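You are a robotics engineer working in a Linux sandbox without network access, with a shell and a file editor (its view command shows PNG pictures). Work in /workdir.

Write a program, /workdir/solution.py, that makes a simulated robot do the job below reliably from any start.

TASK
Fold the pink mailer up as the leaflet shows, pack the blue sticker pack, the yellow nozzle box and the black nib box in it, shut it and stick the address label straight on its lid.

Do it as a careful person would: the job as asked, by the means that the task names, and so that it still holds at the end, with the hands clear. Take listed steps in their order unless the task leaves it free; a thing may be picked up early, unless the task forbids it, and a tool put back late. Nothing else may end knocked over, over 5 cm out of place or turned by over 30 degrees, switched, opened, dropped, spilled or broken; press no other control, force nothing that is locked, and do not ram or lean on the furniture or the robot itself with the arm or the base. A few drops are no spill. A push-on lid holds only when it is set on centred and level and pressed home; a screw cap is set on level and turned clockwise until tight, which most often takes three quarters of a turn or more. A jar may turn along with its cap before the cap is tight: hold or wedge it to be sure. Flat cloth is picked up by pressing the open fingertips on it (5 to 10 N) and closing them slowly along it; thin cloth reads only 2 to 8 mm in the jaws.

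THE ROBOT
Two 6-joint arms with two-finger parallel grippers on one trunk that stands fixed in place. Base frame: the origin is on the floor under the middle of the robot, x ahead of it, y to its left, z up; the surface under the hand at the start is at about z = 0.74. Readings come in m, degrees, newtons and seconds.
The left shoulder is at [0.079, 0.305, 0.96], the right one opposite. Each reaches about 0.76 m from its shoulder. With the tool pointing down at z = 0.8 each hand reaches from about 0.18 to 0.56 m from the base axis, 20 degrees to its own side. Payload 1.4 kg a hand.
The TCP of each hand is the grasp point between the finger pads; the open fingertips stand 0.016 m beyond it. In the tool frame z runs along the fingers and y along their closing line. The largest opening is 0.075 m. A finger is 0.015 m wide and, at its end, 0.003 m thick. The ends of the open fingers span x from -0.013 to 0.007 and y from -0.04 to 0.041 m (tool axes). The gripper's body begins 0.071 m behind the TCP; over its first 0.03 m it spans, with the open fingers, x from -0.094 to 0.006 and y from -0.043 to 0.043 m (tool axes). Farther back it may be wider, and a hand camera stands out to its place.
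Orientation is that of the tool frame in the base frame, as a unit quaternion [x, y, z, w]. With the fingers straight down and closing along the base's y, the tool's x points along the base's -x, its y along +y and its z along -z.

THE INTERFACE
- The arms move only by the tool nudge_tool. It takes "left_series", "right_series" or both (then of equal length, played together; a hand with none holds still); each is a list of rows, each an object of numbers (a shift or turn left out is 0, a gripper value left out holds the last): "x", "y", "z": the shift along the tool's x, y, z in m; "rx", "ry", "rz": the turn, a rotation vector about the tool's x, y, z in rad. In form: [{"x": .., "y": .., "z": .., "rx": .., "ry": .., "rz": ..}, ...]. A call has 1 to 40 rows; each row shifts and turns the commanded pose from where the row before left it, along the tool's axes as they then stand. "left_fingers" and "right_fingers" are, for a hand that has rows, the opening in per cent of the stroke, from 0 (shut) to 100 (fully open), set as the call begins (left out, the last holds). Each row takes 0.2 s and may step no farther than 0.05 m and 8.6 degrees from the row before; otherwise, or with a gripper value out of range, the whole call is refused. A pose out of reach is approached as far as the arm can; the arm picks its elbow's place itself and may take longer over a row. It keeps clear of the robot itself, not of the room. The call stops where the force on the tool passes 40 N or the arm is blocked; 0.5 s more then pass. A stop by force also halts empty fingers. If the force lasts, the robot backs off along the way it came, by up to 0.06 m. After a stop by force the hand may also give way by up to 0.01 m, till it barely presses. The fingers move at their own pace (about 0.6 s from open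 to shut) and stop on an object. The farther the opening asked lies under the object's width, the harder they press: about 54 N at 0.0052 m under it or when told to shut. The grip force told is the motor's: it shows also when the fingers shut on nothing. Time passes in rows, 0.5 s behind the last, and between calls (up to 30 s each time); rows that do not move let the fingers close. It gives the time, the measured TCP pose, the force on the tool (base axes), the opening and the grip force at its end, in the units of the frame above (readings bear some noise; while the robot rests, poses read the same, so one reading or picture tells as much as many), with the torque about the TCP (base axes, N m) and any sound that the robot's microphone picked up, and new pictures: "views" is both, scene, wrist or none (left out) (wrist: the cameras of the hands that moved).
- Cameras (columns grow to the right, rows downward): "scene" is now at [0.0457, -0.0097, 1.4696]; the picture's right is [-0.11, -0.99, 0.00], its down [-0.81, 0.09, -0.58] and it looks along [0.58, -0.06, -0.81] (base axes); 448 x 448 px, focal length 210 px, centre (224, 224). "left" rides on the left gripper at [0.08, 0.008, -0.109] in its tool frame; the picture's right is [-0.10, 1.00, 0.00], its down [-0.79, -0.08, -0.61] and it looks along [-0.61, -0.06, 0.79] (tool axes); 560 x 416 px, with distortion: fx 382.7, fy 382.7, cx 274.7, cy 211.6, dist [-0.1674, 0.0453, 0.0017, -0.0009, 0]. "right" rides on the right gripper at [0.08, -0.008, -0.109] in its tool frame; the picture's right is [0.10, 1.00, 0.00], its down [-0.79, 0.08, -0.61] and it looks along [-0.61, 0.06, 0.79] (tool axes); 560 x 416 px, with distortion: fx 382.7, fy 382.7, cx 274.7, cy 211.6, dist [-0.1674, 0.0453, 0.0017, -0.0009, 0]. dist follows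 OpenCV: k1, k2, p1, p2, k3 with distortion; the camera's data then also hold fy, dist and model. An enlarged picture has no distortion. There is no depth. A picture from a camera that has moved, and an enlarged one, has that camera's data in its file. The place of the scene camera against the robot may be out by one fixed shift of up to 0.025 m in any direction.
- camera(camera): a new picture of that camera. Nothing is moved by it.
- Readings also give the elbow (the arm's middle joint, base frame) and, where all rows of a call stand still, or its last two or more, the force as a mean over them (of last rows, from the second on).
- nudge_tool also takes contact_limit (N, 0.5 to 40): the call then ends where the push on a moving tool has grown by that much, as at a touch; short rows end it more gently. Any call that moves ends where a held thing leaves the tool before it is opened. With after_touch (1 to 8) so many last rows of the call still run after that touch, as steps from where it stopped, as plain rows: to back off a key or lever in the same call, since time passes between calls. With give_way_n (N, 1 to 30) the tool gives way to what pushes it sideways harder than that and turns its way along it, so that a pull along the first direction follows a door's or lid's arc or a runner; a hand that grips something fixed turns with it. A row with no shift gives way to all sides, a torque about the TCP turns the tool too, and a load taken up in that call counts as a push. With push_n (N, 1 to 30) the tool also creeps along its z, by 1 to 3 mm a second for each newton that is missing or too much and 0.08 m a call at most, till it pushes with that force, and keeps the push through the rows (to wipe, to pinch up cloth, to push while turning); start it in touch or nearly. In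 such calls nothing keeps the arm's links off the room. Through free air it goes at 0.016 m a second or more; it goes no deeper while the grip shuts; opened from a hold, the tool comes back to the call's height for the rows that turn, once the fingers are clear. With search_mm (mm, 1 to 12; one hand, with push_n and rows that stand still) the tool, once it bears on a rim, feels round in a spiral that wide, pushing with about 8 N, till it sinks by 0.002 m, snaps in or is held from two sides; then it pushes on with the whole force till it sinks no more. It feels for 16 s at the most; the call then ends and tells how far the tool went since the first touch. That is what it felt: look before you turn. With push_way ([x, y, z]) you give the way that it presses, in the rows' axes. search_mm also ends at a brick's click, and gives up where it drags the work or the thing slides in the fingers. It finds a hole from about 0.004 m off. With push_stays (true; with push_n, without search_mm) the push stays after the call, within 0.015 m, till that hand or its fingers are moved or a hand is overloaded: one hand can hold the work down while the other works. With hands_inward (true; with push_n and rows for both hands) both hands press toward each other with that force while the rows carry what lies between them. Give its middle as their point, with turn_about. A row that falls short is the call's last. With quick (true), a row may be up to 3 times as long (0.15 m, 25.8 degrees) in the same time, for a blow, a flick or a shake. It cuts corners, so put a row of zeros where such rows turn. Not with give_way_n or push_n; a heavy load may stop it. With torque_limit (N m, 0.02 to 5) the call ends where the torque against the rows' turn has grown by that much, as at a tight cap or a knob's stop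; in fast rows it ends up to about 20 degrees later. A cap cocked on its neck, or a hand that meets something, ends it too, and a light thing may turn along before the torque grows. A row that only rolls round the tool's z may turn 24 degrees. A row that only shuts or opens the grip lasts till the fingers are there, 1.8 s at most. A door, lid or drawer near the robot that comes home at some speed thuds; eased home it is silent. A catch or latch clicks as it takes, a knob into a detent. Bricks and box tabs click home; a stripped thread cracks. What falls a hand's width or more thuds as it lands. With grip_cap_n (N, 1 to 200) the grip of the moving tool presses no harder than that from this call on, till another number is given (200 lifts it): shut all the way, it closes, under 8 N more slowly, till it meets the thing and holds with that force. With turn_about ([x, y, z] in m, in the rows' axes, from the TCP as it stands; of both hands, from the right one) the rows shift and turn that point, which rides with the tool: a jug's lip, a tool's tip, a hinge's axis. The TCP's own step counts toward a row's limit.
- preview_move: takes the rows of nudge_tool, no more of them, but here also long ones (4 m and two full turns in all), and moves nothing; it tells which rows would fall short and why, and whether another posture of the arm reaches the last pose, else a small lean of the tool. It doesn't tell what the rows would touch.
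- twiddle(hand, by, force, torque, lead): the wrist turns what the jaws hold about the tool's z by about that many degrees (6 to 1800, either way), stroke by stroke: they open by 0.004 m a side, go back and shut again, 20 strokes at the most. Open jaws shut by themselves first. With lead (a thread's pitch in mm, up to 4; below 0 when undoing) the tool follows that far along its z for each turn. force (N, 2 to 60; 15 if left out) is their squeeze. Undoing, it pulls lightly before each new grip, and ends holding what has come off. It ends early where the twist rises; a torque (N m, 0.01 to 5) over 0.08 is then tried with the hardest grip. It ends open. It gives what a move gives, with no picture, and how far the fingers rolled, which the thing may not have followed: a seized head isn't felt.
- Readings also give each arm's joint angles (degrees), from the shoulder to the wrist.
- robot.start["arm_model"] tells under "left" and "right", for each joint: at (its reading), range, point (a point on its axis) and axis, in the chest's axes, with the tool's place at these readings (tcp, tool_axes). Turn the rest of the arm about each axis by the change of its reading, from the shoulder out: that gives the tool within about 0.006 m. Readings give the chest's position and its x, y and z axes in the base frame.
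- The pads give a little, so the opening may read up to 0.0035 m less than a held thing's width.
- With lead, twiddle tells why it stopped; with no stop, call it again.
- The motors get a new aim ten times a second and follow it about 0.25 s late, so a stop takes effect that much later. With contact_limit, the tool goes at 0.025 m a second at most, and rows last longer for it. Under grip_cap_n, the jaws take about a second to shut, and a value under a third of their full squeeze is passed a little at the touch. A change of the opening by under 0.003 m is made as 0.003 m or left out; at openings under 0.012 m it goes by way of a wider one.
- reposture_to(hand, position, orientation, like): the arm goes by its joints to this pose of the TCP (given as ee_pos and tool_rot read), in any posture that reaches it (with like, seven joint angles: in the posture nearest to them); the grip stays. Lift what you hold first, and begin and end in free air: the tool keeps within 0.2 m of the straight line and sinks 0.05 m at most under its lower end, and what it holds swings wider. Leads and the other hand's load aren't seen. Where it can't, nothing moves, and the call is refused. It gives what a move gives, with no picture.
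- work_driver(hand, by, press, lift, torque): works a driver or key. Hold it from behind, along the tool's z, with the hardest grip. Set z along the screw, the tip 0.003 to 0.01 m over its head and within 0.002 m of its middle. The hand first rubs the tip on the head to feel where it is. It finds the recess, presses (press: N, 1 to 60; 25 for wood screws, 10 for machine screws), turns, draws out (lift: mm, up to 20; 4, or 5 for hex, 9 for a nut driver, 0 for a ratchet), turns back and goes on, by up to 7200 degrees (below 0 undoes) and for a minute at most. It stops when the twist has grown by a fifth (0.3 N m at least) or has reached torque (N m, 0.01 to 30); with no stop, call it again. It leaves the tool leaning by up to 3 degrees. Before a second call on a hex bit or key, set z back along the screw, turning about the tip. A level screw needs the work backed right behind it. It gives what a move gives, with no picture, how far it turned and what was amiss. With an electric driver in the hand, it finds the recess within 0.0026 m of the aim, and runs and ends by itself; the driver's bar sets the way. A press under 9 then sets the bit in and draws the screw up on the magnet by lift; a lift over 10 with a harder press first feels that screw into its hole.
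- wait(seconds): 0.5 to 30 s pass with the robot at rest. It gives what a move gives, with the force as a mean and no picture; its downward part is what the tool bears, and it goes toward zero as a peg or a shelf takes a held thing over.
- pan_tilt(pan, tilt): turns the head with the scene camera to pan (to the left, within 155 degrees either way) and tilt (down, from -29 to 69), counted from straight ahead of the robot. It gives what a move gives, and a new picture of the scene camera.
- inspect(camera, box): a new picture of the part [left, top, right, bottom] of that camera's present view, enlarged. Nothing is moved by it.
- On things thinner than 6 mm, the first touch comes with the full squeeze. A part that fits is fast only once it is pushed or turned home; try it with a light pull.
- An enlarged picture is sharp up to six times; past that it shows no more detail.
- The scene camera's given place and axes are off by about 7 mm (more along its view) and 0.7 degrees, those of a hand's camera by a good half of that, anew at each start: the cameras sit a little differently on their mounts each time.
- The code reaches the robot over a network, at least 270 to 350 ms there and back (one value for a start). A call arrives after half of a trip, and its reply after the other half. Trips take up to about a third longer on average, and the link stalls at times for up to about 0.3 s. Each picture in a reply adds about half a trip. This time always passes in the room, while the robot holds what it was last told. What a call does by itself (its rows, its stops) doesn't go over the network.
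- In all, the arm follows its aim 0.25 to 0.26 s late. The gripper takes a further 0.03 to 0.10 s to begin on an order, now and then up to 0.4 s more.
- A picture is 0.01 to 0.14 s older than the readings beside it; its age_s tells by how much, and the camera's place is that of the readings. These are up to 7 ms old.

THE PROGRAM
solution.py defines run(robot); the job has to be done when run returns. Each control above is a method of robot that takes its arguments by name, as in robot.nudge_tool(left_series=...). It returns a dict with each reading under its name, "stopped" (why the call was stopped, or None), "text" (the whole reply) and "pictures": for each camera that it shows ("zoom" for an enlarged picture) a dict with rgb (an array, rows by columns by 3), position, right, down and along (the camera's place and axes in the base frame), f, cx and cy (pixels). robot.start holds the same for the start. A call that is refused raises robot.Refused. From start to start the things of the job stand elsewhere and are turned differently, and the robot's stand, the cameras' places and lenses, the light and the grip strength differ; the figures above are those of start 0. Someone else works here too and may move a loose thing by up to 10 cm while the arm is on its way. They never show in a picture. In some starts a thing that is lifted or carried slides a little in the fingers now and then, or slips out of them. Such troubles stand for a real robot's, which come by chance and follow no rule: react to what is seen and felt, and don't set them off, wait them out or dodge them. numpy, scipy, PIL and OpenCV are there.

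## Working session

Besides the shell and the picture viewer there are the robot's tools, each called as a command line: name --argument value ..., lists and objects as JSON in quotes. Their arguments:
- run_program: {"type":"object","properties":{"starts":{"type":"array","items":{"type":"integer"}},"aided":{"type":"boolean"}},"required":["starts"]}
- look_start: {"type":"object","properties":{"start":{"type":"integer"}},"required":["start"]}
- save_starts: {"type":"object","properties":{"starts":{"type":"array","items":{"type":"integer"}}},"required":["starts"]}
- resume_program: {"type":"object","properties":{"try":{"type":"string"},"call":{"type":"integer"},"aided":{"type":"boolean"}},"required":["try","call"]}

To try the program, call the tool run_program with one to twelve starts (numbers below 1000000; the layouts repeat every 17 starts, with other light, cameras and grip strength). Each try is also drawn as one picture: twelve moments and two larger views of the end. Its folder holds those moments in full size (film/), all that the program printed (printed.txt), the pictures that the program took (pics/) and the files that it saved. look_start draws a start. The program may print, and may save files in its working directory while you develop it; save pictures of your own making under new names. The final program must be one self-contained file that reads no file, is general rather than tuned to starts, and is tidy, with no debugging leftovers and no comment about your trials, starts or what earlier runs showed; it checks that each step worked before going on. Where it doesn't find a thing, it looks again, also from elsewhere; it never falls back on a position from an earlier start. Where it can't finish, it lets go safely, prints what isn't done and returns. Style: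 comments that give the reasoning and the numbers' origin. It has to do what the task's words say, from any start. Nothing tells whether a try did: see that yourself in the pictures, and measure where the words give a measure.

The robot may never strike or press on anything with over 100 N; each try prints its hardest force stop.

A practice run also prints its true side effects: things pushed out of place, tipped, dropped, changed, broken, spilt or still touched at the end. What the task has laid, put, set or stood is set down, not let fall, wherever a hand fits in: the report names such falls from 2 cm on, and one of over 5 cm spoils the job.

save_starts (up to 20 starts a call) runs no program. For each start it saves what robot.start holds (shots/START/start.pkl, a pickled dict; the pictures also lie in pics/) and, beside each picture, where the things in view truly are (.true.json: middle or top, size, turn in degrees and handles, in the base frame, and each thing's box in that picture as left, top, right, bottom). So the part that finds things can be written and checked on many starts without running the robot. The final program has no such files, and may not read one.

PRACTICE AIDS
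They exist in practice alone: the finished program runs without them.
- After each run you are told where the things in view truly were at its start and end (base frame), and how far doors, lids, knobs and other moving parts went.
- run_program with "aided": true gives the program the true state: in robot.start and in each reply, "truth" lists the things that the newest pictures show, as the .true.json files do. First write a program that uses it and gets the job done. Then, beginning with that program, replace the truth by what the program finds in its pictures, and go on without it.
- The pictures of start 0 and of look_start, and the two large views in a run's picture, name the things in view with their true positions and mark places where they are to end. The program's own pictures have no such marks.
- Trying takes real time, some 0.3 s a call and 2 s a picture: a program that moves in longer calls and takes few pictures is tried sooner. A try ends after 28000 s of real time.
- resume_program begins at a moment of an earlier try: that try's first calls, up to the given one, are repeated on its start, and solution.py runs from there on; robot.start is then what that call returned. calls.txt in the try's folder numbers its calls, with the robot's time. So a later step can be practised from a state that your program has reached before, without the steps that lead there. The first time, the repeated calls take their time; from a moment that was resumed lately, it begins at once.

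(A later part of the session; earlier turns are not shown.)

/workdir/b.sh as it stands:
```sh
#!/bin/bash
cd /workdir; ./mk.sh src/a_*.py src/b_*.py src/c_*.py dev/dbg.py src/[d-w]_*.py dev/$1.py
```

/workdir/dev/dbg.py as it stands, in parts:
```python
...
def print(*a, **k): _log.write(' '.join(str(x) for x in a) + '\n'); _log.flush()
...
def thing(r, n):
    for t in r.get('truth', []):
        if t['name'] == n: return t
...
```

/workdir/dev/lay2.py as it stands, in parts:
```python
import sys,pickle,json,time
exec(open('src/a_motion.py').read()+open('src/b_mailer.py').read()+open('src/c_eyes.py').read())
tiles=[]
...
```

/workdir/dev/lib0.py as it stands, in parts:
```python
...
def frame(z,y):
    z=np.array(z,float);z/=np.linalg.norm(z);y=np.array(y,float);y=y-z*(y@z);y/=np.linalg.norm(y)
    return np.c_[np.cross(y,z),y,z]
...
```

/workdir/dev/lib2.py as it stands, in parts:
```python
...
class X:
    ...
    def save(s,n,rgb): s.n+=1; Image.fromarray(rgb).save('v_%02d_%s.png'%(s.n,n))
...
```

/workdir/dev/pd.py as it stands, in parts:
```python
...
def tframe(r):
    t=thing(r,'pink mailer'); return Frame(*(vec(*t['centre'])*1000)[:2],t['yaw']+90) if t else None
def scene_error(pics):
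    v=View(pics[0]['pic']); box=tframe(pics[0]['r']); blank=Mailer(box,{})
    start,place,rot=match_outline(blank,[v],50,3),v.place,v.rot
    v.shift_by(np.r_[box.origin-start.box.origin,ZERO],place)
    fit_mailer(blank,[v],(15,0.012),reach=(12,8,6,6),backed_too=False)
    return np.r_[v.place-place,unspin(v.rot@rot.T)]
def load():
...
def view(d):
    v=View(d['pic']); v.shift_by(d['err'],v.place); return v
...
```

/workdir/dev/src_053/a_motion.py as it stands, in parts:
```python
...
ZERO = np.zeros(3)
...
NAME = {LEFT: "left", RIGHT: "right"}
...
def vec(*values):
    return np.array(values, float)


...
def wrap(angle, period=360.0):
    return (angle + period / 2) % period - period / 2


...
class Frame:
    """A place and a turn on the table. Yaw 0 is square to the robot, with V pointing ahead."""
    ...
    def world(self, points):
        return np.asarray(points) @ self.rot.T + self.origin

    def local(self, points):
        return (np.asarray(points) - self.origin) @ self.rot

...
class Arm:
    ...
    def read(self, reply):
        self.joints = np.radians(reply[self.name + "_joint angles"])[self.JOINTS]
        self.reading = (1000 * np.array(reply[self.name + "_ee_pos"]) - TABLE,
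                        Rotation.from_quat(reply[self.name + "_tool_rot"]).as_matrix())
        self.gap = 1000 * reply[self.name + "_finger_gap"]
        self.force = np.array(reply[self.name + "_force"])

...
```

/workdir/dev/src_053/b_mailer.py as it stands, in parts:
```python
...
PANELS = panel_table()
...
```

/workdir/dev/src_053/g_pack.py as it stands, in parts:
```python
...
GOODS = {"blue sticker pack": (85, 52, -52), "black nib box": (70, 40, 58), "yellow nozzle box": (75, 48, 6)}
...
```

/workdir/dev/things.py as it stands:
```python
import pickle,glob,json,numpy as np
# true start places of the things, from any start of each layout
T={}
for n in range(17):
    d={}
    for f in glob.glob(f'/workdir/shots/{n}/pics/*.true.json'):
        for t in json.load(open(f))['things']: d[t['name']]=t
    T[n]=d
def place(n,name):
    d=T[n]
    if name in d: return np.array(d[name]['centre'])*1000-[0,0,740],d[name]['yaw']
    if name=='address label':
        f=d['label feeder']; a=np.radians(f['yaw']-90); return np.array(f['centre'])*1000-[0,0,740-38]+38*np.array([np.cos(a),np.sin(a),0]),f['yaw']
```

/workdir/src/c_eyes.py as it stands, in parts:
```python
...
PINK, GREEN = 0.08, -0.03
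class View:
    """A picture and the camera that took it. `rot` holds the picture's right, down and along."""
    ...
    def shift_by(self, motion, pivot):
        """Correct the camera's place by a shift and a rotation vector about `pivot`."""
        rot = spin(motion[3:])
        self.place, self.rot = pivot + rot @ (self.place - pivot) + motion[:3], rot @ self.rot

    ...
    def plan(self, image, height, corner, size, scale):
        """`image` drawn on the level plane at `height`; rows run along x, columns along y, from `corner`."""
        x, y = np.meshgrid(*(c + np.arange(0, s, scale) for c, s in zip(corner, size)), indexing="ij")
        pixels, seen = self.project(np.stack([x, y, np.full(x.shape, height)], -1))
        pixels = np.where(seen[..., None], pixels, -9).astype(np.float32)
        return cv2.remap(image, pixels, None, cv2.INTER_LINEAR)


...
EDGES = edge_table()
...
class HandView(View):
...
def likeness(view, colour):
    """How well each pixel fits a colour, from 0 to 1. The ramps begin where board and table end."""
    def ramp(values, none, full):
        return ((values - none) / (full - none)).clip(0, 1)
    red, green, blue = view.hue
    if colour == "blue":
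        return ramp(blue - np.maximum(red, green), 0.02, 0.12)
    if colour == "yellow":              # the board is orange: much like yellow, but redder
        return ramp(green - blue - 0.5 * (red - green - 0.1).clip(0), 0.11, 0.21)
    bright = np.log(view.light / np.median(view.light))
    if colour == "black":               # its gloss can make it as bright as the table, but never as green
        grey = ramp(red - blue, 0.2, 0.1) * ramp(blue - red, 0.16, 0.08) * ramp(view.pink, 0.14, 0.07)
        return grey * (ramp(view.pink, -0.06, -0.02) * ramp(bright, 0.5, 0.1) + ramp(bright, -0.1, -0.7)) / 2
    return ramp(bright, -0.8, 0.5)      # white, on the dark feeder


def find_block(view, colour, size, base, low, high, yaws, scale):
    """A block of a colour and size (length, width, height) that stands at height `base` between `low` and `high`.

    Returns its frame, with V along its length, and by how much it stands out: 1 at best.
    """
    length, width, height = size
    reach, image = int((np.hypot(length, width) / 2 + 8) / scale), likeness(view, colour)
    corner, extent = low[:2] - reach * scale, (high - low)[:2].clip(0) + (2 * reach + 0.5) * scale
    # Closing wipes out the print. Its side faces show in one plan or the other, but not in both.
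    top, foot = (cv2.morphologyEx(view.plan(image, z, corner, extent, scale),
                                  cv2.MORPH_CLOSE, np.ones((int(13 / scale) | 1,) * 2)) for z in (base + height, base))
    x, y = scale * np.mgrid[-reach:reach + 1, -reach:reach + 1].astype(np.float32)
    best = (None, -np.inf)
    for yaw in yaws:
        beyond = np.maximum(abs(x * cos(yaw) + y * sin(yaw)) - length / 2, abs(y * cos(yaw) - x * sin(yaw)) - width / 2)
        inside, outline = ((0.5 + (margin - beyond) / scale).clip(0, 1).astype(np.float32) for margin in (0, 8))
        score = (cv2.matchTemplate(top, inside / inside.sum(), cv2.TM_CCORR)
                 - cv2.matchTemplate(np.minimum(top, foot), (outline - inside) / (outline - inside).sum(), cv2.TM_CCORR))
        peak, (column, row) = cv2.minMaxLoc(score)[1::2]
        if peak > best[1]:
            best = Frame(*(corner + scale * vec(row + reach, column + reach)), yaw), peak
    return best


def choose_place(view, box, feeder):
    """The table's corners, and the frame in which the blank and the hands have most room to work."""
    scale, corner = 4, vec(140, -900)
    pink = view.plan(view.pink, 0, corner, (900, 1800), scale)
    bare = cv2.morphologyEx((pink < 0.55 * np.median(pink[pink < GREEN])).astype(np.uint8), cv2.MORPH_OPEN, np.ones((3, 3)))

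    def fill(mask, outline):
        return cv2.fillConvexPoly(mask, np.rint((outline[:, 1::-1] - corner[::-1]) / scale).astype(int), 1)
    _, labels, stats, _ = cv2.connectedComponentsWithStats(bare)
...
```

View /tmp/m.png

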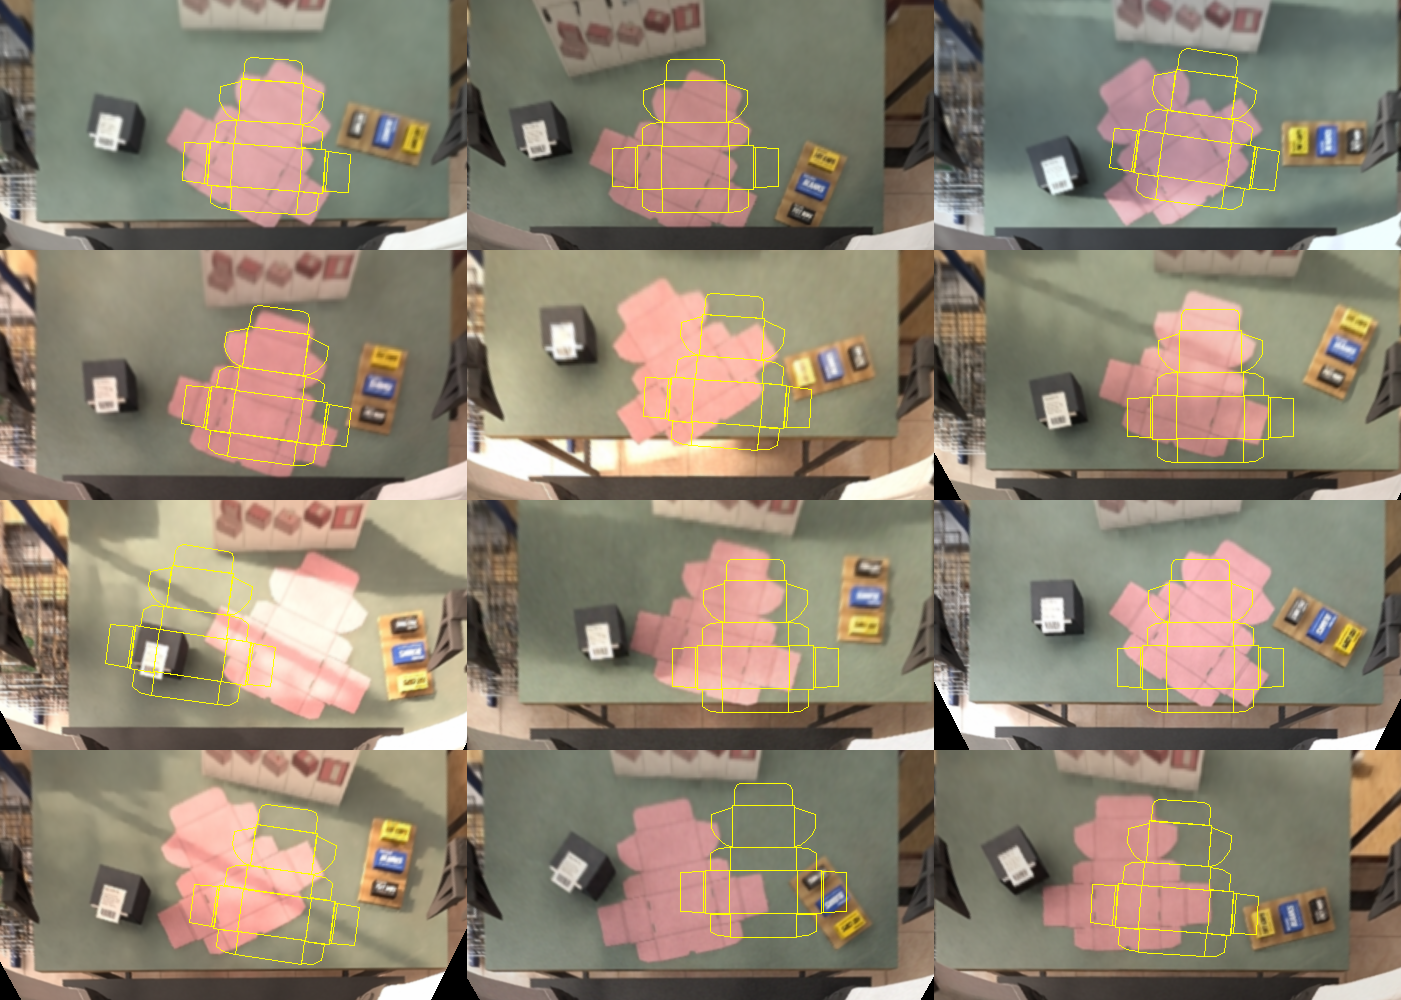

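```bash
cd /workdir; python3 - <<'E'
s=open('src/c_eyes.py').read()
a=s.index('    if colour == "black":'); b=s.index('def find_block')
s=s[:a]+'''    # Gloss can make black as bright as the table, but never as green.
    grey = ramp(red - blue, 0.2, 0.1) * ramp(blue - red, 0.16, 0.08) * ramp(view.pink, 0.14, 0.07)
    black = grey * (ramp(view.pink, -0.06, -0.02) * ramp(bright, 0.5, 0.1) + ramp(bright, -0.1, -0.7)) / 2
    if colour == "black":
        return black
    # White counts most against the black of the feeder and the pink of the lid.
    return (ramp(bright, -0.3, 0.5) + 1 - black - ramp(view.pink, 0.05, 0.15)).clip(0) / 2


'''+s[b:]
a=s.index('def choose_place')
s=s[:a]+'''def find_table(view):
    """The near right and the far left corner of the table top."""
    scale, corner, size = 4, vec(140, -900), vec(1000, 1800)
    pink = cv2.blur(view.plan(view.pink, 0, corner, size, scale), (3, 3))
    bare = cv2.morphologyEx((pink < 0.8 * GREEN).astype(np.uint8), cv2.MORPH_OPEN, np.ones((7, 7)))
    low, high = (scale * vec(*(np.median(mask.argmax(axis)[mask.sum(axis) > 60]) for axis in (0, 1)))
                 for mask in (bare, bare[::-1, ::-1]))
    return corner + low, corner + size - high


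def choose_place(view, box, edge, label, goods):
    """The frame in which the blank and the hands have most room to work."""
    def gaps(points, frame, middle, half):
        beyond = abs(frame.local(points) - middle)[:, :2] - half
        return np.linalg.norm(beyond.clip(0), axis=1) + beyond.max(1).clip(max=0)
    # The leaflet's stand is whatever lies behind the blank and is not table.
    scale, corner = 4, vec(560, -500)
    stand = (cv2.blur(view.plan(view.pink, 0, corner, (320, 1000), scale), (3, 3)) > GREEN).astype(np.uint8)
    for _, _, _, outline in PANELS.values():
        cv2.fillConvexPoly(stand, np.rint((box.world(outline)[:, 1::-1] - corner[::-1]) / scale).astype(int), 0)
    room = scale * cv2.distanceTransform(1 - cv2.morphologyEx(stand, cv2.MORPH_OPEN, np.ones((9, 25))), cv2.DIST_L2, 3)
    outline = np.array([point for _, point, _, crease in EDGES if crease is None][::4])
    tips = vec([-268, 0, 0], [268, 0, 0])
    hands = np.array([(s * u, v, 0) for s in NAME for u, v in ((290, -10), (295, 40), (295, 90), (215, 130), (215, 180))])
    # The hand that lifts the front wall has to stay 212 mm out, clear of the robot's mounting plate.
    # It needs table to stand on in front of the wall, or else the wall must overhang the table.
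    depths = [x for x in range(366, 500, 4) if x - 135 > edge + 18 or edge - 42 < x - 135 < edge - 16]

    def cost(frame):
        card = frame.world(outline)
        # The feeder stands 75 mm high and is in the hands' way. The board is low; it ends 65 by 43 mm from each thing.
        lacks = [30 - gaps(frame.world(hands), label, 38 * V, 60).min(), 15 - gaps(card, label, 38 * V, 60).min(),
                 10 - map_coordinates(room, ((card[:, :2] - corner) / scale).T, order=1, cval=99).min()]
        for points, wanted in ((card, 10), (frame.world(tips), 12)):
            lacks.append(wanted - min(gaps(points, thing, ZERO, (43, 65)).min() for thing in goods))
        return 0.1 * frame.origin[0] + (frame.origin[1] / 50) ** 2 + (frame.yaw / 3) ** 2 + ((vec(*lacks).clip(0) / 3) ** 2).sum()
    return min((Frame(x, y, yaw) for x in depths[:12] for y in range(-190, 131, 6) for yaw in (-8, -4, 0, 4, 8)), key=cost)
'''
open('src/c_eyes.py','w').write(s)
E
./b.sh x1; cat > dev/g5.py <<'E'
exec(open('/workdir/dev/pd.py').read())
import things
rows=[]
for n in list(range(170,182))+[12,13,14,15,16]:
    if n>100:
        pics,st=pickle.load(open(f'runs/054_start{n}/keep.pkl','rb')); v=View(pics[0]['pic']); v.shift_by(scene_error(pics),v.place); r=pics[0]['r']
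    else:
        st=pickle.load(open(f'shots/{n}/start.pkl','rb')); v=View(st['pictures']['scene']); r={'truth':[things.T[n]['pink mailer']]}
    t0=time.process_time(); lo,hi=find_table(v)
    f,s=find_block(v,'white',(90,60,0),75,lo+(40,60),vec(700,hi[1]-60),range(-60,61,6),2.5)
    c,y=things.place(n%17,'address label'); L=Frame(c[0],c[1],y+90); G=[Frame(*things.place(n%17,k)[0][:2],things.place(n%17,k)[1]) for k in GOODS]
    tg=choose_place(v,tframe(r),lo[0],L,G)
    print(n,n%17,f.origin[:2]-c[:2],round(wrap(f.yaw-y-90)),round(s,2),lo,hi,'from',tframe(r).origin[:2],round(tframe(r).yaw),'to',tg.origin[:2],tg.yaw,round(time.process_time()-t0,1))
    rgb=v.plan(v.rgb,0,vec(120,-700),(750,1400),3.5).astype(np.uint8)
    for _,_,_,o in PANELS.values(): cv2.polylines(rgb,[np.rint((tg.world(o)[:,1::-1]-(-700,120))/3.5).astype(int)],True,(255,255,0))
    rows.append(rgb[::-1,::-1])
rows+=[rows[0]*0]*3
Image.fromarray(np.vstack([np.hstack(rows[i:i+4]) for i in range(0,20,4)])).save('/tmp/m.png')
E
python3 dev/g5.py
```

```text
170 0 [-3.  -4.5] 0 0.44 [ 204. -652.] [1024.  608.] from [367. -44.] -30 to [366. -52.] 0 0.8
171 1 [ 0.  -2.5] 0 0.54 [ 188. -552.] [964. 696.] from [328.  81.] -24 to [366.   2.] 0 0.8
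172 2 [ 3. -3.] 1 0.43 [ 184. -692.] [978. 560.] from [381. -48.] 35 to [366. -70.] -4 0.8
173 3 [ 2.  -2.5] 1 0.4 [ 196. -644.] [952. 588.] from [352. -58.] -19 to [366. -40.] 0 0.7
174 4 [ 2.  -2.5] 2 0.31 [ 312. -592.] [1104.  652.] from [465.   8.] 32 to [406. -10.] 0 0.7
175 5 [ 1.5 -1.5] 0 0.52 [ 212. -696.] [1012.  552.] from [411. -51.] -17 to [366. -82.] 0 0.7
176 6 [ 0. -3.] 1 0.4 [ 192. -740.] [956. 492.] from [ 387. -163.] -26 to [ 366. -178.] -8 0.8
177 7 [ 1.  -2.5] 4 0.49 [ 260. -696.] [1064.  552.] from [413. -45.] -15 to [ 366. -112.] 0 0.8
178 8 [ 2. -1.] 4 0.35 [ 264. -652.] [1060.  596.] from [434. -65.] -34 to [366. -76.] 0 0.7
179 9 [-1.  -3.5] 4 0.47 [ 216. -636.] [1004.  604.] from [432. -23.] 26 to [370. -76.] 0 0.8
180 10 [-1.5 -2.5] 4 0.4 [ 212. -592.] [1012.  652.] from [387.  51.] 12 to [366. -52.] -4 0.8
181 11 [-2. -3.] 1 0.58 [ 212. -548.] [1008.  696.] from [403. 120.] 1 to [366.  56.] 4 0.7
12 12 [-16.5 -28.5] 4 0.42 [ 204. -616.] [980. 616.] from [398.  26.] -18 to [366.  -4.] -4 0.8
13 13 [ 11.5 -12.5] 6 0.44 [ 196. -664.] [972. 592.] from [394.  25.] -48 to [366. -28.] 0 0.7
14 14 [-9.  -8.5] 3 0.4 [ 240. -600.] [1036.  640.] from [415.  64.] -7 to [394.   2.] 0 0.8
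15 15 [-10.5  -9. ] 0 0.42 [ 196. -708.] [992. 540.] from [388. -54.] -39 to [366. -94.] 0 0.7
16 16 [-8.  -0.5] 3 0.48 [ 204. -752.] [1000.  500.] from [ 396. -112.] 14 to [ 366. -142.] 0 0.7
```

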